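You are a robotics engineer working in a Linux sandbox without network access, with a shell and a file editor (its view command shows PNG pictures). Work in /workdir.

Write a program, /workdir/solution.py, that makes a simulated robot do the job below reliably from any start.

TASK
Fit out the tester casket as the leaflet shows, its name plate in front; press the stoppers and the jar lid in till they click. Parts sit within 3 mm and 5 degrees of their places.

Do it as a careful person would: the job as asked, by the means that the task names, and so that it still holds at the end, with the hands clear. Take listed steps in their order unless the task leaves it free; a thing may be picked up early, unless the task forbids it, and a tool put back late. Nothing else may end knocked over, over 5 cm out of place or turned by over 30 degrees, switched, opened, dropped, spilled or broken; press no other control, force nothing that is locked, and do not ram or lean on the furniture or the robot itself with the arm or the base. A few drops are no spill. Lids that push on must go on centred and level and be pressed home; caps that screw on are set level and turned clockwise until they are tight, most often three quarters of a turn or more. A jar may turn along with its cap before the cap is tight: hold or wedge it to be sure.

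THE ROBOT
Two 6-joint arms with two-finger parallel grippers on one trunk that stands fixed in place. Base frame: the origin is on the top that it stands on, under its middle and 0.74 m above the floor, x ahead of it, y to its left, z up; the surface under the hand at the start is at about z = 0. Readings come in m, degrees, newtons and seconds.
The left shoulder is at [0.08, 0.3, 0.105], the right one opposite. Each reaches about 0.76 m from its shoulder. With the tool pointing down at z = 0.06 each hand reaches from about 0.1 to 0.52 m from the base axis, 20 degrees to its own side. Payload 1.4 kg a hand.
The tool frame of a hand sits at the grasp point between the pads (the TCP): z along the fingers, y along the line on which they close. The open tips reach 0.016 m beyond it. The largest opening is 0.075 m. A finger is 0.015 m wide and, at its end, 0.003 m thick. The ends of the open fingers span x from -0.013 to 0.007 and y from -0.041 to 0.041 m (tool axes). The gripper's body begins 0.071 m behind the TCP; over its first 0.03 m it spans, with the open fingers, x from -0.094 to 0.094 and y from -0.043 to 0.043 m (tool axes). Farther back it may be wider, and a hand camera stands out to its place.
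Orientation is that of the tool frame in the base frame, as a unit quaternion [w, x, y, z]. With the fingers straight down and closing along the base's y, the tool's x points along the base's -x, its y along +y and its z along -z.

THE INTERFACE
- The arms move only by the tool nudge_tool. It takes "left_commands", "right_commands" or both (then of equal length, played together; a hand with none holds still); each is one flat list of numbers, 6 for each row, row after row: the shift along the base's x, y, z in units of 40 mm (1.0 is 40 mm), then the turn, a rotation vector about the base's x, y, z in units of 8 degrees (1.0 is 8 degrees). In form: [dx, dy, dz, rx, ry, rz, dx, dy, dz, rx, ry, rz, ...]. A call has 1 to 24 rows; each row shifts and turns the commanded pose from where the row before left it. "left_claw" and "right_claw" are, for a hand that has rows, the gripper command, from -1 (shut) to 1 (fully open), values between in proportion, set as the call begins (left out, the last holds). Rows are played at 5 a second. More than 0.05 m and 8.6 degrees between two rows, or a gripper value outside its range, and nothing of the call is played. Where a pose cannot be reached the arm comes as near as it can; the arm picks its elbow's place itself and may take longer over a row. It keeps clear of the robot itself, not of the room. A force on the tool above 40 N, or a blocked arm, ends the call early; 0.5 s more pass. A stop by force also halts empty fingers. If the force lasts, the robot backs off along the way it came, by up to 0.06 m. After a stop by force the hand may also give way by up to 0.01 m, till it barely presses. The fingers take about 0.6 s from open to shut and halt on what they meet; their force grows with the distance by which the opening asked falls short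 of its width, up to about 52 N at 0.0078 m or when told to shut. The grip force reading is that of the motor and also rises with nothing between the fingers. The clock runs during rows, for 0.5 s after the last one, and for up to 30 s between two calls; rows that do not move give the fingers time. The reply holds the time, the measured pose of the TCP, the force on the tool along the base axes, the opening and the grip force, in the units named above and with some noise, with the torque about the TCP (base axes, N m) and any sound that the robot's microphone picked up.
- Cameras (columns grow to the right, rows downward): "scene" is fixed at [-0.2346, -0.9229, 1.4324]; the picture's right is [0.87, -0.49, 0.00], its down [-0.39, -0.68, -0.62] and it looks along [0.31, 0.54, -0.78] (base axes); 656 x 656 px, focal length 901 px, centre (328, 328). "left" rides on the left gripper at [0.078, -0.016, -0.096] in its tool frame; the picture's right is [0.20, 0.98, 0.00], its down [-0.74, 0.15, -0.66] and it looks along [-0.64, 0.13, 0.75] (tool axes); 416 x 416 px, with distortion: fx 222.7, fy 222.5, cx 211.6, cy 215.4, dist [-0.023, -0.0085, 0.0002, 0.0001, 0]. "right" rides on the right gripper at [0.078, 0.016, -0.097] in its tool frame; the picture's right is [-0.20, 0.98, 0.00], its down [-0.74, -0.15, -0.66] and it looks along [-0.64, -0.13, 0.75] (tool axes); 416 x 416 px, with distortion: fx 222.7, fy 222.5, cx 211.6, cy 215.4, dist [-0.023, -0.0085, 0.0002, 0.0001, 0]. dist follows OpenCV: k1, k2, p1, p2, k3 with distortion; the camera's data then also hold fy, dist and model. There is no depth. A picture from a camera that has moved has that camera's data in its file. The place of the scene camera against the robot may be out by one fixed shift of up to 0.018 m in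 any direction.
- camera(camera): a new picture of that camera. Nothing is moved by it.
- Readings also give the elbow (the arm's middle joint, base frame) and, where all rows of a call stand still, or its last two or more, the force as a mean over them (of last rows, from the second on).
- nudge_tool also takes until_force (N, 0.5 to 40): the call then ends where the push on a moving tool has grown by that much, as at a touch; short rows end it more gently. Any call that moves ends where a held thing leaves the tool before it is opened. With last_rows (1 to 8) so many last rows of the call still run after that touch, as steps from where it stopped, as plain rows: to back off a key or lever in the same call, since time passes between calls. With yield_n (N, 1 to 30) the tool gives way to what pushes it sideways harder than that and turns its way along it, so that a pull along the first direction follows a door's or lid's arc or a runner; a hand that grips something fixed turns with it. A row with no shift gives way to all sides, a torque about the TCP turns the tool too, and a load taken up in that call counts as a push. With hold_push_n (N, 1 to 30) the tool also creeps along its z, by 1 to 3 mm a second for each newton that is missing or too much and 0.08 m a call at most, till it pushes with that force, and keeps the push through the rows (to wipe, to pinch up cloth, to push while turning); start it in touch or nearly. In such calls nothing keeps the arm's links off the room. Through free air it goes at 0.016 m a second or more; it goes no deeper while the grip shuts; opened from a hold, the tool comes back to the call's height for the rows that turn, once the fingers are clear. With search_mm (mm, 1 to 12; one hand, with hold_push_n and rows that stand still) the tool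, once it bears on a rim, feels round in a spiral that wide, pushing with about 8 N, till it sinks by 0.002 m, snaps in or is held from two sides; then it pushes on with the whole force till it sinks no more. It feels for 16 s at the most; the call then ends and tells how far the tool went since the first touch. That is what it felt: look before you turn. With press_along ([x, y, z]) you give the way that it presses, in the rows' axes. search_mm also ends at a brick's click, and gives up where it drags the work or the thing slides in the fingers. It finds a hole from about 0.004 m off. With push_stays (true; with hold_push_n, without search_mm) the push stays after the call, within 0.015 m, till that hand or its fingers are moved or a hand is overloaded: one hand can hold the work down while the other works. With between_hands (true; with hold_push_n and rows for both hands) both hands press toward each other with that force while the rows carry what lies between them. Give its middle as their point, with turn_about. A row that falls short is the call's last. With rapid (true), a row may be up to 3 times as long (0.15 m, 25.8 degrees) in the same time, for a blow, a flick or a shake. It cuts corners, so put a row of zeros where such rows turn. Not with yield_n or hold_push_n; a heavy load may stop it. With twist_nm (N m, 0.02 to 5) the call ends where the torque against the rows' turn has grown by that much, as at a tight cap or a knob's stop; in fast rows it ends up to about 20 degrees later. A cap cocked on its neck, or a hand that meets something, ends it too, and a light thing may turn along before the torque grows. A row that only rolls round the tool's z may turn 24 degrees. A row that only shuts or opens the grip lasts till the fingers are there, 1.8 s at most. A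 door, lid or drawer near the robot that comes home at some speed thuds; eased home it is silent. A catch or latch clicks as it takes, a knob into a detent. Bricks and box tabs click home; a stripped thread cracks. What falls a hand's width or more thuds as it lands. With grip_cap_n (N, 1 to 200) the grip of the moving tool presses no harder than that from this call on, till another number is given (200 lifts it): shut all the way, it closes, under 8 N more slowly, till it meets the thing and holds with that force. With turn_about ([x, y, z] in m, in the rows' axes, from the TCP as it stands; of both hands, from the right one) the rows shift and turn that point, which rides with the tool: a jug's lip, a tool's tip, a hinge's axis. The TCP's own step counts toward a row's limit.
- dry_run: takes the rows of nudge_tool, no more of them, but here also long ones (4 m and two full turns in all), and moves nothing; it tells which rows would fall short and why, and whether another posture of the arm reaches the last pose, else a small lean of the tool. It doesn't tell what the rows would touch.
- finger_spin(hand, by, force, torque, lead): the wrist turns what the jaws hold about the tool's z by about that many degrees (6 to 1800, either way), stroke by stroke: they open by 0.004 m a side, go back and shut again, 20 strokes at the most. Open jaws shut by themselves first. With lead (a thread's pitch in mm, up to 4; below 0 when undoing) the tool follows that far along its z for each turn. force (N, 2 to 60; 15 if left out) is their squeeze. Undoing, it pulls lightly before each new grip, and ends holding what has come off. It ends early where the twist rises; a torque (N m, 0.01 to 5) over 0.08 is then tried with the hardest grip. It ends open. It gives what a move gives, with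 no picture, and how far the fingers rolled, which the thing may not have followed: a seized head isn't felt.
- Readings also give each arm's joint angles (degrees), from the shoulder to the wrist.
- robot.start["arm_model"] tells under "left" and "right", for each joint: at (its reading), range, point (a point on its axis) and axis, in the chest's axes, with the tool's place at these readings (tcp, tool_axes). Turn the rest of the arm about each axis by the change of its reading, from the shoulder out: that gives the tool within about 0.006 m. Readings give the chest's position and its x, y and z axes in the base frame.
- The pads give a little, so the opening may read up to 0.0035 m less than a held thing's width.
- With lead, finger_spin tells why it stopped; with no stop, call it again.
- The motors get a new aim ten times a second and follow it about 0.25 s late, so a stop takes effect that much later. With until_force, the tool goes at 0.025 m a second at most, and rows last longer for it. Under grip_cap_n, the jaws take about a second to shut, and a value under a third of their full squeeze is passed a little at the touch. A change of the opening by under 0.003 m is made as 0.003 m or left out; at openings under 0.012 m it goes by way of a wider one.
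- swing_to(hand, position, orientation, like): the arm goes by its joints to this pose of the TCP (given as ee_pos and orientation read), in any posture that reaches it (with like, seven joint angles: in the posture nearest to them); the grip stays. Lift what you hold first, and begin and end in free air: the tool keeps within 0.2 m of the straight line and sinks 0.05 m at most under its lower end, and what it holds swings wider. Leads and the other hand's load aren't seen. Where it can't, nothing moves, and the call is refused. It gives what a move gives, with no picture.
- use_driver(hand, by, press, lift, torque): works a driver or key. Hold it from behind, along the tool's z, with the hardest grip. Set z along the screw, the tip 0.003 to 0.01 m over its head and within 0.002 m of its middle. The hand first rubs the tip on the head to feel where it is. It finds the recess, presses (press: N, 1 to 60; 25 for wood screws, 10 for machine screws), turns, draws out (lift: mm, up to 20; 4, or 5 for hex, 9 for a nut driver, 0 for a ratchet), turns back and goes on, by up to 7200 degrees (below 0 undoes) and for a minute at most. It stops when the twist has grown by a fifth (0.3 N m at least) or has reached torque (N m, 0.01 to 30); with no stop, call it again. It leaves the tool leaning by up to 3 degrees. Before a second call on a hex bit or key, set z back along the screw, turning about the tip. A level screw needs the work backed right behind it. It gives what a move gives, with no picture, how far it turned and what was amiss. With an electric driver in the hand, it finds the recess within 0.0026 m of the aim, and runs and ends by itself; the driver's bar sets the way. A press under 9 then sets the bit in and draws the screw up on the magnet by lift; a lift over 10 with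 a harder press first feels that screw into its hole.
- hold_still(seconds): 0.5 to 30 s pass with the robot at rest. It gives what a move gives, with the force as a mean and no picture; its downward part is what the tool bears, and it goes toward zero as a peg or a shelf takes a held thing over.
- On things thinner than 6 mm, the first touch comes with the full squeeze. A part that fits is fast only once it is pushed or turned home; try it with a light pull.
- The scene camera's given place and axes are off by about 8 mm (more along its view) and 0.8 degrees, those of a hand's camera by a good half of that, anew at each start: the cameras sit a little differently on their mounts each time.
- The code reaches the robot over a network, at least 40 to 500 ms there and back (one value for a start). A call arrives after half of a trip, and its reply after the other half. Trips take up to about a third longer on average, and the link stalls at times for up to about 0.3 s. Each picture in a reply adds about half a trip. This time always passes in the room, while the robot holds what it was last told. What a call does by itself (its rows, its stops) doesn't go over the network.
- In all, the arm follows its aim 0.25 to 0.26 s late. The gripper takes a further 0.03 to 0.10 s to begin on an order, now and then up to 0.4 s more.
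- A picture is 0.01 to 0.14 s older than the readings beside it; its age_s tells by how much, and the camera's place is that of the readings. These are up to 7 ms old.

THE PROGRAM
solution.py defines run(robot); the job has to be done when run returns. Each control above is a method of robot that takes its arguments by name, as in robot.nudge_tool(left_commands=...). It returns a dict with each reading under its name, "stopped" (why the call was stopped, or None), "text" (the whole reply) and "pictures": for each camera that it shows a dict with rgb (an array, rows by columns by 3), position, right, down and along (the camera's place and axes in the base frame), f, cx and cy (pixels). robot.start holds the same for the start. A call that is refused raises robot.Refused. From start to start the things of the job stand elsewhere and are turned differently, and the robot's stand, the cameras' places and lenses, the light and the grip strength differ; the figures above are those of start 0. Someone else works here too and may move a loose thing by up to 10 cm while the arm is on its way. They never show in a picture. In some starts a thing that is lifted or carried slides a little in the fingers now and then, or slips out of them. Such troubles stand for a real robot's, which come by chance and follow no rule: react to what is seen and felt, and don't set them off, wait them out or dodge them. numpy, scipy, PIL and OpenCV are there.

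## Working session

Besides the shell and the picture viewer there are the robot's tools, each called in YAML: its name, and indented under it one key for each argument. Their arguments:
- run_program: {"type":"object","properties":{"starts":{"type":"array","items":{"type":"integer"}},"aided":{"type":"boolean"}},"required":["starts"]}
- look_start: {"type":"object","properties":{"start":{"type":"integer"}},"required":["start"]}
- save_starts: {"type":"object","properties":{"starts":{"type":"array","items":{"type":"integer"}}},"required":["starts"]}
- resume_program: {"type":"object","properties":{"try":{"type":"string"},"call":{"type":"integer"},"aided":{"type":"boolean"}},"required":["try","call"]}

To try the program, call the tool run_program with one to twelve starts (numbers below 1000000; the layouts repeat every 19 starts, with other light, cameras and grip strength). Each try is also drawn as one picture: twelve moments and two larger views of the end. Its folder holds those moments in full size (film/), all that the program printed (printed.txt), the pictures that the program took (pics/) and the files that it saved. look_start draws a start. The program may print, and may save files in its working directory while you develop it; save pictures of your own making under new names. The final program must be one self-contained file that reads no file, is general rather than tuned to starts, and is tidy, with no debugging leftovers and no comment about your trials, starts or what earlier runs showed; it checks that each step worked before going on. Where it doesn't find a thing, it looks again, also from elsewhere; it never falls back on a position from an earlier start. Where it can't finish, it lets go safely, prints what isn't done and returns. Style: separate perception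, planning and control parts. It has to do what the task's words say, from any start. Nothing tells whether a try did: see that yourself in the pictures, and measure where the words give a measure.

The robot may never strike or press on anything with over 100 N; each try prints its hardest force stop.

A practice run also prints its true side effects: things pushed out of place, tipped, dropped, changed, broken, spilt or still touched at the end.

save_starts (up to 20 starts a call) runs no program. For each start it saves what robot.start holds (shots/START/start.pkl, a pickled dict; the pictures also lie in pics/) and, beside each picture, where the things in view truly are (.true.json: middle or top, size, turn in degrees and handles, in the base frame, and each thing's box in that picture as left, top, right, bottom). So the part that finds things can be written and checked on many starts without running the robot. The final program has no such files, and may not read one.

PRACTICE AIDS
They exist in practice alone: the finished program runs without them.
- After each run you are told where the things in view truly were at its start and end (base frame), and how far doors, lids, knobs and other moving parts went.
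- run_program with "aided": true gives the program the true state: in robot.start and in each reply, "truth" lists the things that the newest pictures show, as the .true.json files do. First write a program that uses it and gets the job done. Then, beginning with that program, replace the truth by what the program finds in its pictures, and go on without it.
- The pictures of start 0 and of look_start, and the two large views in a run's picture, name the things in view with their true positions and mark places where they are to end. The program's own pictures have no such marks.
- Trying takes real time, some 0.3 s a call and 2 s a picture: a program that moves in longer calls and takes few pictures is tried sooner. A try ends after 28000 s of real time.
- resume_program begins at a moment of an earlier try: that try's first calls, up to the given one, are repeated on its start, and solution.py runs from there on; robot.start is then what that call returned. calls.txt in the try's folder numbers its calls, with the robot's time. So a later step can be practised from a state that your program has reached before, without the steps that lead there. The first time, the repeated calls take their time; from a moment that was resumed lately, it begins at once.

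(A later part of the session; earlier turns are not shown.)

```bash
cd /workdir; ls runs | tail -12; ls runs/030_start153; awk '{n=$1+0; if (n>=640 && n<=900) print}' runs/030_start153/log.txt | cut -c1-210 | head -170
```

```text
029_start147
029_start148
030_start142
030_start149
030_start150
030_start151
030_start152
030_start153
030_start154
030_start155
030_start156
030_start157
calls.txt
film
film.png
log.txt
pics
printed.txt
rec.pkl
solution.py
state0068.pkl
state0114.pkl
state0150.pkl
state0184.pkl
state0221.pkl
state0255.pkl
state0283.pkl
state0313.pkl
state0342.pkl
state0371.pkl
state0398.pkl
state0446.pkl
state0499.pkl
state0529.pkl
state0609.pkl
state0633.pkl
state0856.pkl
state0873.pkl
state0892.pkl
state0913.pkl
state0925.pkl
state0940.pkl
state0953.pkl
state0982.pkl
state1003.pkl
state1017.pkl
640 measure stopper 0.85 0.72 72 [0.7 -2.0 0.3] [1.6 -0.0 0.0] |T [0.186 -0.022 0.079] -48 0
645 took stopper [-0.0 -0.6 -0.3 0.1 -0.1 -0.1]
646 width 16.00
652 grip stopper 0.79 0.54 29 [0.2 0.0 -0.2 0.0 -0.2 0.0] |T [0.186 -0.022 0.079] -48 0;[0.214 0.048 0.132] 42 0
652 measure casket 0.76 0.50 205 [0.221 -0.397 0.090] [0.442 0.079 -0.118] |T [0.207 -0.002 0.021] -90 0
652 measure yellow decanter 0.83 0.05 29 [-0.504 0.413 -0.089] [-0.478 -0.143 0.001] |T [0.187 0.021 0.042] -180 0
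653 measure casket 0.75 0.50 206 [0.039 0.013 -0.007] [-0.010 0.002 -0.020] |T [0.207 -0.002 0.021] -90 0
653 measure yellow decanter 0.86 0.05 29 [-0.584 0.415 -0.102] [-0.482 -0.131 0.001] |T [0.187 0.021 0.042] -180 0
656 measure casket 0.84 0.50 204 [-0.4 1.1 0.1] [-0.400 -0.047 -0.093] |T [0.207 -0.002 0.021] -90 0
656 measure yellow decanter 0.69 0.79 95 [0.168 -0.779 -0.358] [-0.135 0.006 -0.641] |T [0.187 0.021 0.042] -180 0
664 sound 2 [-0.9 1.0 11.4] 0.07 [-3.4 0.2 3.0] 
672 sound 2 [-0.6 1.5 10.7] 0.81 [-2.4 1.5 4.3] 
673 sound 5 [-0.1 1.2 10.9] 0.62 [-2.5 1.7 6.5] 
674 sound 8 [-0.4 1.0 11.2] 0.33 [1.2 -1.6 12.4] 
675 sound 2 [-1.8 1.9 11.8] -0.27 [3.5 -1.2 4.2] 
676 entered [-1.8 2.1 11.5] -0.27
683 sound 2 [-0.7 1.4 10.7] 0.75 [1.3 1.4 4.9] 
684 sound 5 [-0.4 1.4 10.5] 1.01 [2.4 0.0 9.8] 
685 sound 8 [-0.9 1.3 11.8] -0.28 [0.4 -0.8 13.3] 
686 sound 2 [-0.4 2.4 11.1] 0.35 [-3.6 -0.2 4.5] 
687 entered [0.5 2.4 11.2] 0.35
691 sound 2 [-0.9 1.8 11.0] 0.53 [0.4 -0.3 5.0] 
692 sound 5 [-0.8 1.6 11.1] 0.35 [-2.4 0.6 6.8] 
693 sound 8 [-1.0 1.2 11.5] 0.03 [-0.9 0.7 11.2] 
694 sound 2 [-0.4 1.7 10.8] 0.68 [-2.5 0.6 4.2] 
695 entered [0.7 2.1 10.7] 0.68
702 sound 2 [-0.9 -0.2 13.3] -1.80 [0.8 0.0 8.2] 
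703 sound 5 [-0.8 -0.4 13.0] -1.54 [1.5 0.9 12.1] 
704 sound 8 [-1.2 -0.6 13.9] -2.45 [2.0 -0.8 14.6] 
705 sound 2 [-1.0 0.0 12.8] -1.33 [2.5 0.3 8.5] 
706 entered [-1.9 -0.4 12.8] -1.33
712 sound 2 [-0.8 -0.4 12.8] -1.33 [1.3 1.0 7.7] 
713 sound 5 [-0.7 -1.0 12.7] -1.17 [2.6 0.9 9.9] 
714 sound 8 [-1.1 -1.4 13.7] -2.16 [0.1 0.1 12.3] 
715 sound 2 [-0.9 -0.5 12.9] -1.38 [2.4 0.5 5.9] 
716 entered [0.3 -1.9 12.9] -1.38
721 sound 2 [-0.9 0.9 11.6] -0.10 [-0.7 -1.7 4.9] 
722 sound 5 [-1.1 0.5 11.2] 0.26 [1.5 -0.5 7.8] 
723 sound 8 [-1.2 0.2 12.1] -0.56 [1.1 -1.3 10.4] 
724 sound 2 [-1.3 0.5 11.5] -0.01 [-1.1 0.0 5.9] 
725 entered [0.9 1.2 11.2] -0.01
732 sound 2 [-1.0 -0.5 12.9] -1.43 [1.3 0.2 6.4] 
733 sound 5 [-1.1 -0.8 13.2] -1.70 [0.3 -0.3 10.2] 
734 sound 8 [-1.5 -1.4 14.1] -2.62 [1.1 -0.2 13.4] 
735 sound 2 [-1.1 -0.4 12.7] -1.16 [0.8 0.3 5.5] 
736 entered [-2.4 -0.1 12.6] -1.16
737 TROUBLE the stopper did not go in
742 grip stopper 0.61 0.50 28 [-0.1 -0.2 -0.1 -0.0 -0.1 -0.1] |T [0.186 -0.022 0.079] -47 0;[0.217 0.046 0.136] 41 0
742 measure casket 0.77 0.50 203 [0.9 -0.3 -0.3] [0.354 0.037 0.141] |T [0.207 -0.002 0.021] -90 0
742 measure yellow decanter 0.92 0.07 12 [-0.433 -0.088 0.489] [-0.271 -0.130 0.000] |T [0.187 0.021 0.042] 180 0
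743 measure casket 0.76 0.50 204 [-0.025 0.045 0.105] [0.021 -0.014 0.007] |T [0.207 -0.002 0.021] -90 0
743 measure yellow decanter 0.83 0.07 12 [-0.359 -0.186 0.348] [-0.315 -0.114 0.000] |T [0.187 0.021 0.042] 180 0
746 measure casket 0.81 0.50 215 [-1.1 -0.0 -0.4] [-0.353 0.014 -0.227] |T [0.207 -0.002 0.021] -90 0
746 measure yellow decanter 0.85 0.85 118 [-0.176 -0.377 0.526] [0.046 -0.065 -0.759] |T [0.187 0.021 0.042] 180 0
755 sound 2 [-0.9 1.5 12.2] -0.68 [2.9 -0.1 5.6] 
763 sound 2 [-0.5 2.5 10.3] 1.24 [-3.5 0.3 4.8] 
764 sound 5 [-0.7 2.4 10.0] 1.48 [-1.0 0.4 9.1] 
765 sound 8 [-0.4 2.3 10.3] 1.16 [1.1 -1.4 9.5] 
766 sound 2 [-0.8 2.4 10.6] 0.92 [-3.2 1.4 4.0] 
767 entered [-0.5 2.7 10.5] 0.92
774 sound 2 [-0.4 0.5 11.5] -0.02 [-2.8 2.6 4.9] 
775 sound 5 [-0.6 0.7 12.0] -0.49 [0.6 0.0 8.2] 
776 sound 8 [-1.1 0.1 12.2] -0.71 [2.8 -0.8 12.5] 
777 sound 2 [-0.8 0.8 11.8] -0.33 [-2.1 1.4 4.6] 
778 entered [-0.6 0.6 11.9] -0.33
784 sound 2 [-0.5 -0.0 11.4] 0.07 [-0.1 0.6 6.3] 
785 sound 5 [-0.9 0.0 11.7] -0.20 [1.4 0.4 10.1] 
786 sound 8 [-1.0 -0.5 12.3] -0.85 [0.8 -1.8 12.4] 
787 sound 2 [-0.7 -0.1 11.5] -0.02 [-1.8 -0.2 6.4] 
788 entered [1.5 0.0 11.3] -0.02
795 sound 2 [-0.8 0.1 13.3] -1.77 [-2.2 1.3 5.8] 
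796 sound 5 [-0.6 0.3 12.5] -0.98 [0.0 1.4 9.5] 
797 sound 8 [-0.3 1.3 11.7] -0.16 [-2.5 0.0 12.7] 
798 sound 2 [-0.2 1.6 10.9] 0.62 [-1.0 1.6 6.5] 
799 entered [-0.8 0.2 10.6] 0.62
806 sound 2 [-1.2 1.9 11.8] -0.33 [2.6 -0.2 6.4] 
807 sound 5 [-0.7 2.0 11.7] -0.17 [2.5 -0.8 8.2] 
808 sound 8 [-1.1 1.5 12.5] -0.98 [4.2 -1.5 11.5] 
809 sound 2 [-1.0 1.8 11.8] -0.26 [1.5 0.3 5.8] 
810 entered [-0.4 0.2 11.4] -0.26
817 sound 2 [-0.9 1.0 10.5] 0.99 [-4.5 0.1 3.1] 
818 sound 5 [-0.8 0.8 10.6] 0.93 [2.2 -2.0 7.2] 
819 sound 8 [-0.7 1.0 10.7] 0.76 [1.7 -2.3 10.2] 
820 sound 2 [-0.7 0.7 11.2] 0.32 [-3.7 -0.1 2.9] 
821 entered [1.0 2.8 11.2] 0.32
828 sound 2 [0.7 3.1 7.9] 3.57 [-5.4 2.1 2.5] 
829 sound 5 [-0.0 2.6 8.6] 2.86 [-4.5 2.2 6.1] 
830 sound 8 [-0.1 2.3 8.8] 2.73 [-2.4 1.1 9.5] 
831 sound 2 [0.1 2.4 8.3] 3.23 [2.1 1.8 1.4] 
832 entered [-1.9 3.0 7.6] 3.23
836 measure casket 0.75 0.50 120 [0.573 0.336 -0.165] [0.128 0.064 0.596] |T [0.207 -0.002 0.021] -90 0
836 measure stopper 0.61 0.09 33 [0.2 1.1 0.3] [-0.146 -0.187 0.001] |T [0.185 -0.022 0.079] -47 0;[0.189 0.040 0.064] -82 91
839 measure casket 0.87 0.50 198 [-0.8 -0.1 0.7] [-0.250 -0.175 -0.489] |T [0.207 -0.002 0.021] -90 0
839 measure stopper 0.97 0.62 33 [-1.3 1.0 -1.1] [0.226 -0.068 -0.001] |T [0.185 -0.022 0.079] -47 0;[0.189 0.040 0.064] -82 91
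841 measure casket 0.81 0.50 196 [1.7 -0.5 -0.3] [0.033 0.020 0.224] |T [0.207 -0.002 0.021] -90 0
841 measure stopper 0.91 0.86 33 [-1.3 0.1 0.2] [0.033 0.079 -0.000] |T [0.185 -0.022 0.079] -47 0;[0.189 0.040 0.064] -82 91
841 in stopper of the yellow decanter [-0.9 -2.7 7.5]
841 regrip left 0.50 0.00
846 measure stopper 0.40 0.58 62 [5.4 0.5 -0.1] [-0.583 -0.030 0.000] |T [0.185 -0.022 0.079] -47 0;[0.189 0.040 0.064] -82 91
847 measure casket 0.76 0.50 274 [-1.7 -0.3 -0.2] [-0.090 0.012 -0.199] |T [0.207 -0.002 0.021] -90 0
847 measure stopper 0.38 0.57 61 [6.7 1.0 -0.3] [-0.647 -0.120 0.007] |T [0.185 -0.022 0.079] -47 0;[0.189 0.040 0.064] -82 91
851 measure casket 0.85 0.50 201 [-0.1 1.0 0.2] [0.043 0.000 -0.031] |T [0.207 -0.002 0.021] -90 0
851 measure stopper 0.85 0.82 33 [0.8 0.1 -0.1] [-0.118 -0.057 0.002] |T [0.185 -0.022 0.079] -47 0;[0.189 0.040 0.064] -82 91
851 TROUBLE the stopper of the yellow decanter did not click home
856 measure casket 0.84 0.50 188 [1.2 -0.7 -0.4] [0.129 -0.141 -0.027] |T [0.207 -0.002 0.021] -90 0
856 measure funnel 0.83 0.82 102 [-0.113 0.046 0.097] [0.037 0.059 0.000] |T [0.184 -0.064 0.038] 54 0
856 measure jar 0.86 0.81 166 [-0.091 0.117 0.302] [-0.030 0.049 -0.000] |T [0.226 -0.065 0.038] 20 0
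856 measure blue decanter 0.74 0.88 121 [-0.379 0.136 0.566] [0.050 0.194 0.142] |T [0.227 -0.021 0.042] -91 0
856 measure green decanter 0.67 0.85 129 [0.039 -0.166 0.075] [0.020 0.166 -0.367] |T [0.227 0.020 0.042] 0 0
856 measure red decanter 0.69 0.78 91 [-1.0 -0.5 -0.1] [0.067 0.036 0.490] |T [0.226 0.060 0.042] 0 0
856 measure purple decanter 0.75 0.74 113 [0.607 -0.269 0.511] [0.3 0.1 -2.5] |T [0.184 0.061 0.042] 180 0
856 measure stopper 0.79 0.84 33 [-1.4 0.8 1.2] [0.136 0.158 0.002] |T [0.185 -0.022 0.079] -47 0;[0.189 0.040 0.064] -82 91
856 measure stopper 1.00 0.84 33 [2.0 -3.0 0.1] [-0.406 0.551 -0.002] |T [0.185 -0.022 0.079] -47 0;[0.189 0.040 0.064] -82 91
856 STEP stopper of the yellow decanter (t 1423 cpu 106)
856 regrip left 0.56 0.00
860 measure stopper 0.53 0.94 62 [-2.9 -2.2 0.1] [0.373 -0.104 0.002] |T [0.185 -0.022 0.079] -47 0;[0.189 0.040 0.064] -82 91
863 took stopper [-0.1 0.1 0.6 -0.1 -0.1 -0.1]
864 width 0.00
867 TROUBLE the stopper of the yellow decanter did not click home
873 measure casket 0.81 0.50 200 [-0.376 -0.224 -0.048] [-0.014 0.017 -0.054] |T [0.207 -0.002 0.021] -90 0
873 measure funnel 0.82 0.84 103 [-0.093 0.005 0.115] [-0.060 -0.015 -0.000] |T [0.184 -0.064 0.038] 54 0
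873 measure jar 0.85 0.93 166 [-0.033 -0.017 0.002] [0.034 -0.000 -0.000] |T [0.226 -0.065 0.038] 20 0
873 measure blue decanter 0.74 0.88 121 [0.146 -0.192 -0.218] [-0.006 -0.056 0.676] |T [0.227 -0.021 0.042] -91 0
873 measure green decanter 0.63 0.83 122 [-1.4 -0.0 0.1] [0.126 -0.046 -0.538] |T [0.227 0.020 0.042] 0 0
873 measure red decanter 0.70 0.80 92 [0.311 0.670 0.091] [-0.1 -0.1 1.0] |T [0.226 0.060 0.042] 0 0
873 measure purple decanter 0.76 0.76 112 [0.092 0.194 -0.205] [0.1 -0.1 -1.0] |T [0.184 0.061 0.042] 180 0
873 measure stopper 0.82 0.87 33 [-0.046 0.087 0.168] [-0.090 0.059 0.000] |T [0.185 -0.022 0.079] -47 0;[0.189 0.040 0.064] -82 91
873 measure stopper 1.00 0.84 33 [3.1 1.9 -0.1] [-0.442 -0.315 -0.021] |T [0.185 -0.022 0.079] -47 0;[0.189 0.040 0.064] -82 91
873 STEP stopper of the yellow decanter (t 1445 cpu 108)
873 regrip left 0.93 0.00
877 measure stopper 0.67 0.73 61 [-1.2 5.4 0.2] [0.384 -0.305 -0.001] |T [0.185 -0.022 0.079] -47 0;[0.189 0.040 0.064] -82 91
882 took stopper [0.1 0.2 -0.2 -0.2 0.1 -0.1]
883 width 0.00
886 TROUBLE the stopper of the yellow decanter did not click home
892 measure casket 0.81 0.50 197 [0.344 -0.046 0.306] [0.007 0.019 0.056] |T [0.207 -0.002 0.021] -90 0
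892 measure funnel 0.77 0.83 93 [-0.001 -0.137 -0.350] [-0.019 -0.042 -0.000] |T [0.184 -0.064 0.038] 54 0
892 measure jar 0.87 0.96 166 [0.016 -0.030 -0.187] [-0.032 -0.024 0.001] |T [0.226 -0.065 0.038] 20 0
892 measure blue decanter 0.85 0.90 114 [0.190 0.554 -0.118] [0.0 0.2 2.7] |T [0.227 -0.021 0.042] -91 0
892 measure green decanter 0.68 0.85 123 [-0.042 -0.014 -0.128] [-0.109 0.138 0.563] |T [0.227 0.020 0.042] 0 0
892 measure red decanter 0.73 0.79 90 [-0.470 -0.011 -0.660] [0.122 0.026 -0.747] |T [0.226 0.060 0.042] 0 0
892 measure purple decanter 0.76 0.77 112 [-0.217 -0.019 -0.287] [-0.0 0.0 -0.8] |T [0.184 0.061 0.042] 180 0
892 measure stopper 0.85 0.85 33 [-0.038 0.002 -0.312] [0.018 -0.008 0.000] |T [0.185 -0.022 0.079] -47 0;[0.189 0.040 0.064] -82 91
892 measure stopper 1.00 0.82 33 [1.2 -5.0 -0.8] [-0.3 0.9 0.0] |T [0.185 -0.022 0.079] -47 0;[0.189 0.040 0.064] -82 91
892 STEP stopper of the yellow decanter (t 1475 cpu 110)
892 regrip right 1.76 0.00
897 measure stopper 0.55 0.83 64 [0.5 -2.6 0.4] [0.131 -0.286 -0.001] |T [0.185 -0.022 0.079] -47 0;[0.189 0.040 0.064] -82 91
```

```bash
cd /workdir; cat dev/pics.py; cat dev/show.py; cat dev/fl.py; cat dev/calls.py; awk '{n=$1+0; if (n>=600 && n<=652) print}' runs/030_start153/log.txt | cut -c1-230
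```

```text
"""pics.py RUN a b [step] [cols] [size]: the program's pictures between two calls into v/a.png"""
import sys,os;sys.path[:0]=['/workdir','/workdir/dev']
import rec,numpy as np,cv2
from show import grid
if os.path.exists('/workdir/v/a.png'): os.remove('/workdir/v/a.png')
L=rec.load(sys.argv[1]);a,b=int(sys.argv[2]),int(sys.argv[3]);st,n,S=[int(x) for x in (sys.argv[4:]+['1','4','300'][len(sys.argv)-4:])];ims=[]
for i in range(a,min(b+1,len(L))):
    for k,p in (rec.unpack(L[i][2]).get('pictures') or {}).items():
        if L[i][0]=='camera':
            im=cv2.resize(np.ascontiguousarray(p['rgb'][::-1,::-1]),(S,S),interpolation=cv2.INTER_AREA if S<416 else cv2.INTER_CUBIC);cv2.putText(im,f'{i} {k}',(3,13),0,.45,(0,0,255),1);ims.append(im)
grid(ims[::st],n)
"""show.py RUN call[:k] ... : replay a run offline and draw the fits made at these calls into v/a.png"""
import sys,os,glob,runpy,traceback;sys.path[:0]=['/workdir','/workdir/dev']
import numpy as np,cv2,rec,devrun
np.set_printoptions(precision=2,suppress=True,linewidth=200)
def replay(run,stop,first=None,hook=None,prog=None):
    os.makedirs('/tmp/rp',exist_ok=True);os.chdir('/tmp/rp')
    src=open(prog or f'/workdir/runs/{run}/solution.py').read().split('\nimport sys;sys.path')[0]
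    import types;M=types.ModuleType('sol');sys.modules['sol']=M;G=M.__dict__;exec(compile(src,'sol','exec'),G)
    r=rec.Replay(run,stop+1)
    if hook: hook(G,r)
    states=sorted(p for p in glob.glob(f'/workdir/runs/{run}/state*.pkl') if int(p[-8:-4])<=(first or stop)-1)
    try:
        if states:
            job,r.n=devrun.restore(G,r,states[-1].split('/runs/')[1]);r.n-=getattr(job,'n0',0);job.carry_on()
        else: G['run'](r)
    except BaseException as e:
        if not isinstance(e,rec.End): traceback.print_exc(limit=-3)
        elif 'diverged' in str(e): print(e)
        tb=e.__traceback__;L={}
        while tb: L[tb.tb_frame.f_code.co_name]=tb.tb_frame.f_locals;tb=tb.tb_next
        return G,L
    return G,{}
def crop(view,layers,size=380,text='',k=None):
    P=np.vstack([p for p,c in layers if len(p)] or [np.array([[0,0],[415,345]])]);c=(P.min(0)+P.max(0))/2;k=k or max(np.ptp(P,axis=0).max()/2+12,30);k=min(k,208)
    c=np.clip(c,k,416-k);S=size/(2*k);A=np.array([[-S,0,S*(c[0]+k)],[0,-S,S*(c[1]+k)]])
    im=cv2.warpAffine(np.ascontiguousarray(view.rgb),A,(size,size),flags=cv2.INTER_CUBIC)
    for p,col in layers:
        for q in p@A[:,:2].T+A[:,2]: cv2.circle(im,(int(q[0]*16),int(q[1]*16)),16,col,-1,cv2.LINE_AA,4)
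    cv2.putText(im,text,(3,13),0,.45,(0,0,255),1);return im
def grid(ims,n=3,path='/workdir/v/a.png'):
    ims=list(ims);n=min(n,len(ims));ims+=[ims[0]*0]*(-len(ims)%n)
    cv2.imwrite(path,np.ascontiguousarray(np.vstack([np.hstack(ims[i:i+n]) for i in range(0,len(ims),n)])[...,::-1]))
if __name__=='__main__':
    if os.path.exists('/workdir/v/a.png'): os.remove('/workdir/v/a.png')
    run=sys.argv[1];want=[tuple(map(int,a.split(':'))) for a in sys.argv[2:]];calls=[w[0] for w in want];ims=[];cnt={}
    def hook(G,r):
        loc=G['locate']
        def locate(view,model,expected,cov,*a,**k):
            f=loc(view,model,expected,cov,*a,**k);i=cnt[r.n]=cnt.get(r.n,-1)+1
            if (r.n,) in want or (r.n,i) in want:
                e=model(f.pose)[:,:3];p=view.project(G['apply'](f.pose,e));p=p[view.lookup(view.clear,p)]
                ims.append(crop(view,[(p,(0,255,0))],text=f'{r.n}:{i} {f.support:.2f}'))
            return f
        G['locate']=locate
    replay(run,max(calls),min(calls),hook);grid(ims)
"""helpers: load(run, a, b) -> (job state before call a, views between the calls) with the current core"""
import sys,os,glob,time;sys.path[:0]=['/workdir','/workdir/dev']
import numpy as np,rec,devrun,core as C
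from show import grid,crop
np.set_printoptions(precision=2,suppress=True,linewidth=200)
C.note=lambda *a:print(' '.join(map(devrun.fmt,a)))
import functools
Replay=functools.lru_cache(1)(rec.Replay)
def load(run,a,b,state=None):
    r=Replay(run);st=sorted(p for p in glob.glob(f'/workdir/runs/{run}/state*.pkl') if int(p[-8:-4])<=(state or a))[-1]
    job,_=devrun.restore(vars(C),r,st.split('/runs/')[1]);views=[];truth=None
    for i in range(1,b+1):
        n,kw,rep=r.log[i];truth=rep.get('truth') or truth
        if n=='camera' and i>=a:
            r.n=i-1;arm=job.rig.arms[kw['camera']];arm.force=0;v=arm.look();v.n=i;views.append(v)
        elif i>=a-8 and n!='camera':
            for arm in job.rig.arms.values(): arm._take(rep)
    return job,views,truth
def draw(views,thing,others,n=4,size=220):
    return [crop(v,[(v.project(C.apply(thing.pose,C.model_of(v,thing,others)(thing.pose)[:,:3])),(0,255,0))],size,str(v.n)) for v in C.best_views(views,thing,others,n)]
"""calls.py RUN a b name... : readings and truth"""
import sys;sys.path[:0]=['/workdir','/workdir/dev']
import rec,numpy as np
L=rec.load(sys.argv[1])
for i in range(int(sys.argv[2]),int(sys.argv[3])+1):
    n,kw,r=L[i];s=kw.get('hand') or kw.get('camera') or next((k[:-9] for k in kw if k.endswith('commands')),'left')
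    T=[(t['name'].split()[0],np.round(np.array(t['centre'])*1000,1).tolist(),int(t['yaw']),t['tilt']) for t in r.get('truth') or [] if any(a in t['name'] for a in sys.argv[4:])]
    print(i,n[:5],s[0],len(kw.get(s+'_commands',[]))//6,kw.get(s+'_claw','') and round(kw[s+'_claw'],2),r.get('time_s'),r.get(s+'_ee_pos'),r.get(s+'_grip_width'),r.get(s+'_ft_force'),r.get('heard') or '',r.get('stopped') or '',*T)
602 measure stopper 0.47 0.94 60 [-1.5 1.6 0.1] [0.165 -0.193 -0.000] |T [0.186 -0.022 0.085] -48 1
603 measure casket 0.87 0.50 292 [-0.9 0.5 -0.3] [-0.219 -0.312 0.177] |T [0.207 -0.002 0.021] -90 0
603 measure stopper 0.60 0.89 60 [-1.3 -0.6 0.1] [0.300 0.328 0.003] |T [0.186 -0.022 0.085] -48 1
603 TROUBLE the stopper of the white decanter did not click home
609 measure casket 0.87 0.50 199 [0.125 -0.185 0.400] [0.150 0.160 -0.055] |T [0.207 -0.002 0.021] -90 0
609 measure funnel 0.77 0.83 103 [0.0 -1.3 -0.4] [0.154 -0.210 0.000] |T [0.184 -0.064 0.038] 54 0
609 measure jar 0.83 0.90 166 [0.582 0.312 0.428] [0.092 0.173 0.001] |T [0.226 -0.065 0.038] 20 0
609 measure blue decanter 0.81 0.89 123 [0.9 -0.2 -0.1] [-0.2 0.1 -1.4] |T [0.227 -0.021 0.042] -91 0
609 measure green decanter 0.66 0.85 130 [0.4 0.5 1.2] [0.131 -0.128 0.385] |T [0.227 0.021 0.042] 0 0
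609 measure red decanter 0.66 0.80 101 [-1.3 -0.6 0.9] [-0.2 0.3 2.4] |T [0.227 0.060 0.042] -1 0
609 measure yellow decanter 0.64 0.93 141 [-0.1 1.4 0.7] [0.265 0.325 -0.414] |T [0.187 0.021 0.042] -180 0
609 measure purple decanter 0.78 0.89 111 [0.189 0.537 0.419] [0.0 0.1 -0.9] |T [0.185 0.061 0.042] 180 0
609 measure stopper 0.88 0.91 33 [1.0 1.2 0.0] [-0.219 -0.364 0.002] |T [0.186 -0.022 0.085] -48 1
609 STEP stopper of the white decanter (t 1050 cpu 77)
609 regrip left 0.62 0.00
614 measure stopper 0.77 0.85 60 [0.148 -0.140 -0.527] [0.011 0.156 0.000] |T [0.186 -0.022 0.085] -48 1
619 took stopper [-0.6 -0.4 0.2 -0.1 -0.0 0.2]
620 width 16.00
621 press 3 [0.5 -0.0 5.0] [0.7 -4.3 8.4] 
622 press 6 [0.5 0.4 4.6] [-0.2 -1.9 11.7] 
623 press 9 [0.4 -0.1 4.3] [-0.3 1.0 13.6] 
624 press 12 [0.1 0.2 4.2] [-0.7 2.6 14.9] 
625 press 15 [0.1 1.3 3.9] [-0.8 -0.9 19.7] 
626 press 18 [-0.199 0.714 0.487] [-1.2 0.7 19.6] snap
627 press 21 [-0.427 -0.775 -0.710] [-1.4 -0.7 22.1] 
629 pressed [0.070 -0.747 -0.680]
633 measure casket 0.83 0.50 247 [-0.366 0.070 -0.048] [-0.043 0.097 0.318] |T [0.207 -0.002 0.021] -90 0
633 measure stopper 0.71 0.84 48 [1.0 0.2 -0.8] [0.280 -0.061 0.001] |T [0.186 -0.022 0.079] -48 0
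633 in stopper of the white decanter [-0.2 1.0 -0.8]
633 STEP stopper of the yellow decanter (t 1086 cpu 78)
633 plan stopper left 3.39 True tilt 60.00 0.00 [0.332 -0.092] [0.187 0.021]
636 measure stopper 0.87 0.98 71 [0.635 0.276 -0.371] [0.126 0.013 0.000] |T [0.186 -0.022 0.079] -48 0
640 measure stopper 0.85 0.72 72 [0.7 -2.0 0.3] [1.6 -0.0 0.0] |T [0.186 -0.022 0.079] -48 0
645 took stopper [-0.0 -0.6 -0.3 0.1 -0.1 -0.1]
646 width 16.00
652 grip stopper 0.79 0.54 29 [0.2 0.0 -0.2 0.0 -0.2 0.0] |T [0.186 -0.022 0.079] -48 0;[0.214 0.048 0.132] 42 0
652 measure casket 0.76 0.50 205 [0.221 -0.397 0.090] [0.442 0.079 -0.118] |T [0.207 -0.002 0.021] -90 0
652 measure yellow decanter 0.83 0.05 29 [-0.504 0.413 -0.089] [-0.478 -0.143 0.001] |T [0.187 0.021 0.042] -180 0
```

```bash
cd /workdir; cat src/h_grasp.py
```

```text
# ======================================================================================
# Planning: grasps, places and transfers
# ======================================================================================

RISE = 28 * MM  # how far above its grasp the hand looks at a part, and lifts it


@dataclass
class Grasp:
    """A way to hold a part."""

    pinch: np.ndarray  # the tool's axes at the point between the pads, in the part's frame
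    width: float
    bite: float  # how far that point is from the fingertips
    aside: float  # how far off it the open hand comes down, to get a finger in beside a neighbour
    cost: float

    @property
    def closed(self):
        return self.pinch @ shift(-1 * MM, 0, self.bite - 16 * MM)

    @property
    def tool(self):
        return self.closed @ shift(0, self.aside, 0)

    @property
    def tilt(self):
        return 180 - tilt_of(self.pinch)


def grasps(frame, width, bite, tilts, yaws=(0,), asides=(0,), cost=0.0):
    """Grasps (sizes in mm) from above the frame, with the camera on its -x side; a tilt lowers the camera."""
    return [Grasp(frame @ turn("z", yaw) @ turn("y", -tilt) @ FINGERS_DOWN, width * MM, bite * MM, aside * MM, cost)
            for yaw in yaws for tilt in tilts for aside in asides]


@dataclass
class Handling:
    """How a kind of part is held and put down."""

    grasps: list
    period: float  # the turn about its z after which it is the same again
    rests: list  # the stances in which it may be put aside, the best first, and the turns to try for each
    weight: float = 0.0  # newtons

    @property
    def twins(self):
        return turn("z", np.arange(0, 360, self.period))


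def leaning(radius, angle):
    """The stance of a round foot on its rim, from which it falls upright."""
    return at(radius, 0, 0) @ turn("y", angle) @ at(-radius, 0, 0)


def settled(stance):
    """The stance that a thing takes when it is let go in this one."""
    return UPRIGHT if tilt_of(stance) < 45 else stance


TILTS, ACROSS, ALL_ROUND = (-15, 0, 15, 30, 42), (-120, -105, -90, -75, -60, 75, 90, 105, 120), range(-180, 180, 15)
ANY_WAY = range(0, 360, 20)
HANDLING = {
    CASKET: Handling([grasp for side in (1, -1) for x, y, yaws, cost in ((87.5, 0, (90, 270), 0.5), (-21, 45.5, (0, 180), 0),
                                                                         (0, 45.5, (0, 180), 0), (21, 45.5, (0, 180), 0))
                      for grasp in grasps(at(x * side, y * side, 30), 11, 9, (0, 15, 30), yaws, cost=cost)],
                     360, [(UPRIGHT, range(0, 360, 45))], weight=6.0),
    LONG_DIVIDER: Handling(grasps(at(-21, 0, 23), 4, 7, (-10, 0, 15, 30)), 180, [(UPRIGHT, range(0, 180, 30))]),
    SHORT_DIVIDER: Handling(grasps(at(-22, 0, 24), 4, 6, (-10, 0, 15, 30)) + grasps(at(18, 0, 24), 4, 6, (0, 15, 30), cost=0.5),
                            180, [(UPRIGHT, range(0, 180, 30))]),
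    DECANTER: Handling(grasps(at(0, 0, 56), 18.6, 5, TILTS, range(0, 90, 15))
                       + grasps(at(0, 0, 56), 18.6, 5, (-55, -45, -30, 52, 60, 90), range(0, 90, 30), cost=2)
                       + grasps(at(0, 0, 34), 35, 7, range(-105, 106, 15), cost=2)
                       + grasps(at(0, 0, 11) @ turn("y", 180), 35, 7, range(-60, 61, 15), cost=2),
                       90, [(UPRIGHT, (0, 30, 60)), (leaning(17.5, 15), ANY_WAY), (LYING_DECANTER, ANY_WAY)], weight=0.7),
    JAR: Handling(grasps(at(0, 0, 47), 35.4, 7, TILTS) + grasps(at(0, 0, 42), 35.4, 5, range(-105, 106, 15), cost=2)
                  + grasps(at(0, 0, 11) @ turn("y", 180), 35.4, 5, range(-60, 61, 15), cost=2),
                  15, [(UPRIGHT, (0,)), (leaning(17.5, 15), ANY_WAY), (lying(17.5, 56), ANY_WAY)], weight=0.5),
    FUNNEL: Handling(grasps(at(0, 0, 45), 6.3, 7, TILTS) + grasps(at(0, 0, 36), 7, 3, (-75, -68, -60, -45, -30, 52, 60, 68, 75, 90, 105), cost=2),
                     15, [(UPRIGHT, (0,)), (leaning(17.5, 38), ANY_WAY), (LYING_FUNNEL, ANY_WAY)]),
    LID: Handling(grasps(at(0, 0, 20), 12, 5, TILTS[:-1]) + grasps(at(0, 0, 8), 35, 4, ALL_ROUND, cost=2),
                  15, [(UPRIGHT, (0,)), (leaning(15, 35), ANY_WAY)]),
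    STOPPER: Handling(grasps(at(0, 0, 18), 17.6, 4.5, (-45, *ACROSS)) + grasps(at(0, 0, 21), 17.6, 5, (-15, 0, 15))
                      + grasps(at(0, 0, 18), 17.6, 3.5, (-30, 30, 50, -135, 135, -155, 155, 180), cost=1.5)
                      + grasps(at(0, 0, 18), 17.6, 4.5, ACROSS, asides=(-4.5, 4.5), cost=1)
                      + grasps(at(0, 0, 4), 10.6, 4, (-90, -105, -120, 105, 120), cost=1.5)
                      + grasps(at(0, 0, 19) @ turn("x", 90), 37, 4.5, (-15, 0, 15), (0, 180), cost=3),
                      15, [(LYING_STOPPER, ANY_WAY), (UPRIGHT, (0,))]),
}


@dataclass
class Move:
    """One carry of a thing by one hand."""

    cost: float
    side: str
    thing: Thing
    grasp: Grasp
    opening: float
    end: np.ndarray
    twins: tuple  # the turns of the thing, at the start and at the end, for which the grasp is meant
    rise: float  # how far above its end the thing is brought first
    stance: np.ndarray = None  # its stance at the end, if that is a stop on the table and not its goal


class Planner:
    """Chooses hand, grasp and, where one carry will not do, a stop on the table."""

    CASKET_SPOT = np.array([0.21, 0.0])
    STOP_COST = 1.5
    SPARES = (13 * MM, 7 * MM)  # how much wider than a part the fingers open: as a rule, and where room is short
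    STEEPEST = dict(zip(SPARES, (50, 63)))  # how far the hand may tilt then

    def __init__(self, calibration, bench):
        self.bench, self.reaches = bench, {side: Reach(side, calibration) for side in SIDES}
        self.reserved = []

    def obstacles(self, side, leaving_out=None, wary=False):
        """What the arm has to keep clear of; wary adds all the room where an unseen part may be."""
        other = next(name for name in SIDES if name != side)
        rooms = [(ROUND_POLE, UPRIGHT), (BACK_WALL, UPRIGHT), (ROUND_PARKED_ARM, on_table(*ARM_BASES[other][:2], 55 * SIDES[other]))]
        rooms += [(ROUND_FOOT, on_table(*base[:2])) for base in ARM_BASES.values()]
        rooms += [(OVER_TABLE, UPRIGHT)] * wary + [(BEFORE_LEAFLET, UPRIGHT)] * (self.bench.leaflet.pose is None)
        return self.bench.besides(leaving_out) + [Thing("", *room) for room in rooms]

    def casket_spot(self):
        """Where the casket is to stand, in reach of both hands with its plate to the robot, and the parts in the way."""
        options = []
        for dx, dy in itertools.product((0, 0.01, 0.02, 0.035, -0.01), np.arange(-0.06, 0.061, 0.01)):
            spot = Thing("", CASKET, on_table(*(self.CASKET_SPOT + [dx, dy]), -90))
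            blocking = [thing for thing in self.bench.besides(self.bench.casket)
                        if footprint_gap(thing, spot) < (0.08 if thing.fallen else 0.014)]
            cost = np.hypot(2 * dx, dy) + sum(0.02 if thing.shape in HANDLING else 1 for thing in blocking)
            options.append((cost, len(options), spot, blocking))
        _, _, spot, blocking = min(options)
        self.reserved = [spot]
        return spot.pose, [thing for thing in blocking if thing.shape in HANDLING]

    def _costs(self, side, thing, poses, rise, spare, choice=None):
        """For each grasp and each pose the least cost of holding the thing there, and its turn for that."""
        handling = HANDLING[thing.shape]
        choice = choice or handling.grasps
        tools = poses[:, None] @ handling.twins @ np.array([grasp.tool for grasp in choice])[:, None, None]
        tilt, lean = 180 - tilt_of(tools), np.abs(tools[..., 2, 1])
        costs, widths = np.full(tilt.shape, np.inf), np.array([grasp.width for grasp in choice])
        for width in set(widths):
            fair = (tilt < self.STEEPEST[spare]) & (lean < 0.3 + 0.2 * thing.fallen) & (widths == width)[:, None, None]
            rows = np.stack([tools[fair], upwards(rise) @ tools[fair]], 1)
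            costs[fair] = self.reaches[side].risk(rows, width + spare, self.obstacles(side, thing), least=0.4 * (spare - 7 * MM))
        costs += 0.012 * tilt + 3 * lean
        for miss in thing.misses:
            costs += 1.5 * np.exp(-(np.linalg.norm(apply(tools - miss, HAND_BALLS[-1, :3]), axis=-1) / 0.05) ** 2)
        return costs.min(2), handling.twins[costs.argmin(2)]

    def _picks(self, thing, spare):
        """For each hand, the grasps in which it can take the thing: with their cost and the thing's turn."""
        picks = {}
        for side in SIDES:
            costs, twins = self._costs(side, thing, thing.pose[None], RISE, spare)
            picks[side] = [(grasp, cost + grasp.cost, twin) for grasp, cost, twin
                           in zip(HANDLING[thing.shape].grasps, costs[:, 0], twins[:, 0]) if np.isfinite(cost)]
        return {side: found for side, found in picks.items() if found}

    def _moves(self, thing, picks, ends, rise, spare, stance=None):
        """All single carries to one of the ends, by cost."""
        moves = []
        for side, found in picks.items():
            puts, twins = self._costs(side, thing, ends, rise, spare, [grasp for grasp, _, _ in found])
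            for index, end in np.argwhere(np.isfinite(puts)):
                grasp, cost, twin = found[index]
                moves.append(Move(cost + puts[index, end], side, thing, grasp, max(grasp.width + spare, 13 * MM),
                                  ends[end], (twin, twins[index, end]), rise, stance))
        return sorted(moves, key=lambda move: move.cost)

    def regrip(self, thing):
        """The most upright grasp of a part where it is, for pressing on it."""
        for spare in self.SPARES:
            moves = [move for move in self._moves(thing, self._picks(thing, spare), thing.pose[None], RISE, spare)
                     if move.grasp.cost == 0 and move.grasp.tilt < 20]
            if moves:
                return min(moves, key=lambda move: move.cost + 0.1 * move.grasp.tilt)
        raise Stuck(f"no way to press the {thing.name}")

    def free_spots(self, thing, towards):
        """Places on the table with room round them, those that make for a short way first."""
        cells = np.array(list(itertools.product(np.arange(0.1, 0.47, 0.015), np.arange(-0.48, 0.49, 0.015), [0.005])))
        others = self.bench.besides(thing) + self.reserved + self.bench.stands
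        room = np.min([other.shape.distance(apply(invert(other.pose), cells)) - 0.045 * (other in self.bench.stands)
                       for other in others], 0)
        room -= thing.shape.radius if thing.shape.radius > 0.045 else 0.022
        way = np.linalg.norm(cells - thing.middle, axis=1) + np.linalg.norm(cells - towards, axis=1)
        costs = np.where(room > 0.016, way + 0.5 * np.exp(-room / 0.03), np.inf)
        while np.isfinite(costs.min()):
            cell = cells[costs.argmin()]
            costs[np.linalg.norm(cells - cell, axis=1) < 0.05] = np.inf
            yield cell[:2]

    def _onward(self, thing, rests, goal, rise, spare):
        """For each pose of rest, the least cost of one more carry: to the goal, or else one that can stand the thing up."""
        grasps, costs = HANDLING[thing.shape].grasps, []
        for side in SIDES:
            puts = np.array([grasp.cost if goal is not None or grasp.tilt < 70 else np.inf for grasp in grasps])
            puts = puts if goal is None else puts + self._costs(side, thing, goal[None], rise, spare)[0][:, 0]
            choice = [grasp for grasp, cost in zip(grasps, puts) if np.isfinite(cost)]
            if choice:
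                costs.append(self._costs(side, thing, rests, RISE, spare, choice)[0] + puts[np.isfinite(puts), None])
        return np.vstack([np.full(len(rests), np.inf), *costs]).min(0)

    def _stops(self, thing, picks, goal, rise, spare):
        """Carries to a stop on the table, in the best stance that can be had."""
        moves = []
        for rank, (stance, yaws) in enumerate(HANDLING[thing.shape].rests if picks else ()):
            for tried, spot in enumerate(self.free_spots(thing, thing.middle if goal is None else goal[:3, 3])):
                if tried > 30 or (moves and tried > min(3 * min(move.cost for move in moves) - 6, 12)):
                    break
                spots = np.array([on_table(*spot, yaw) for yaw in yaws])
                carries = self._moves(thing, picks, spots @ stance, RISE, spare, stance)
                onward = self._onward(thing, spots @ settled(stance), None if rank else goal, rise, spare) if carries else ()
                for rest, cost in zip(spots @ stance, onward):
                    for move in [move for move in carries if np.isfinite(cost) and (move.end == rest).all()][:2]:
                        move.cost += cost + self.STOP_COST + 0.03 * tried
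                        moves.append(move)
            if moves:
                break
        return moves

    def lift_of(self, thing):
        """How far the thing has to be lifted to come clear, which is more if it is in the casket."""
        inside = thing is not self.bench.casket and footprint_gap(thing, self.bench.casket) < 0
        return max(RISE, inside * (RIM + 15 * MM - apply(thing.pose, thing.shape.skin)[:, 2].min()))

    def _passable(self, move):
        reach, tool = self.reaches[move.side], move.grasp.closed
        poses = np.array([upwards(self.lift_of(move.thing)) @ move.thing.pose, upwards(move.rise) @ move.end])
        ends = reach.angles(poses @ np.array(move.twins) @ tool)
        try:
            reach.route(*ends, move.grasp.width, self.obstacles(move.side, move.thing), Load.of(move.thing, tool))
        except Stuck:
            return False
        return True

    def plan(self, thing, goal=None, rise=RISE, eager=False):
        """The next carry on the thing's way to the goal, or just out of the way. Eager spares a stop if it can."""
        for spare in self.SPARES:
            picks, moves = self._picks(thing, spare), []
            if goal is not None and not thing.fallen:
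                moves = [move for move in self._moves(thing, picks, goal[None], rise, spare) if move.grasp.cost < 1]
            if not moves or moves[0].cost > (8 if eager or thing.stance is IN_DIVIDER_RACK else 3):
                moves += self._stops(thing, picks, goal, rise, spare)
            move = next(filter(self._passable, sorted(moves, key=lambda move: move.cost)[:8]), None)
            if move:
                return move
        raise Stuck(f"no way to carry the {thing.name}")

    def put_away(self, move):
        """The rest of a carry that is given up: to a stop on the table."""
        for spare in self.SPARES:
            moves = self._stops(move.thing, {move.side: [(move.grasp, 0.0, move.twins[0])]}, None, RISE, spare)
            if moves:
                return min(moves, key=lambda move: move.cost)
        raise Stuck(f"no place to put the {move.thing.name} down")


def likeliest_opening(misses):
    """Where to try for an opening, against its believed place, after tries that ended at those points beside it."""
    places = lattice(np.arange(-4, 4.1, 0.5), np.arange(-4, 4.1, 0.5), [0])

    def catch(point):
        return np.exp(-((places[:, :2] - point) ** 2).sum(-1) / (1.4 * MM) ** 2)

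    belief, catches = catch(0) ** 0.4, catch(places[:, None, :2])
    for miss in misses:
        belief *= (1 - 0.6 * catches[(catches @ belief).argmax()]) * (1 - 0.8 * catch(miss))
    return places[(catches @ belief).argmax()]


def footprint_gap(thing, other):
    """How far a thing is from another on the table's plane."""
    points = apply(thing.pose, thing.shape.skin) * [1, 1, 0] + 5 * MM * UP
    return other.shape.distance(apply(invert(other.pose), points)).min()
```

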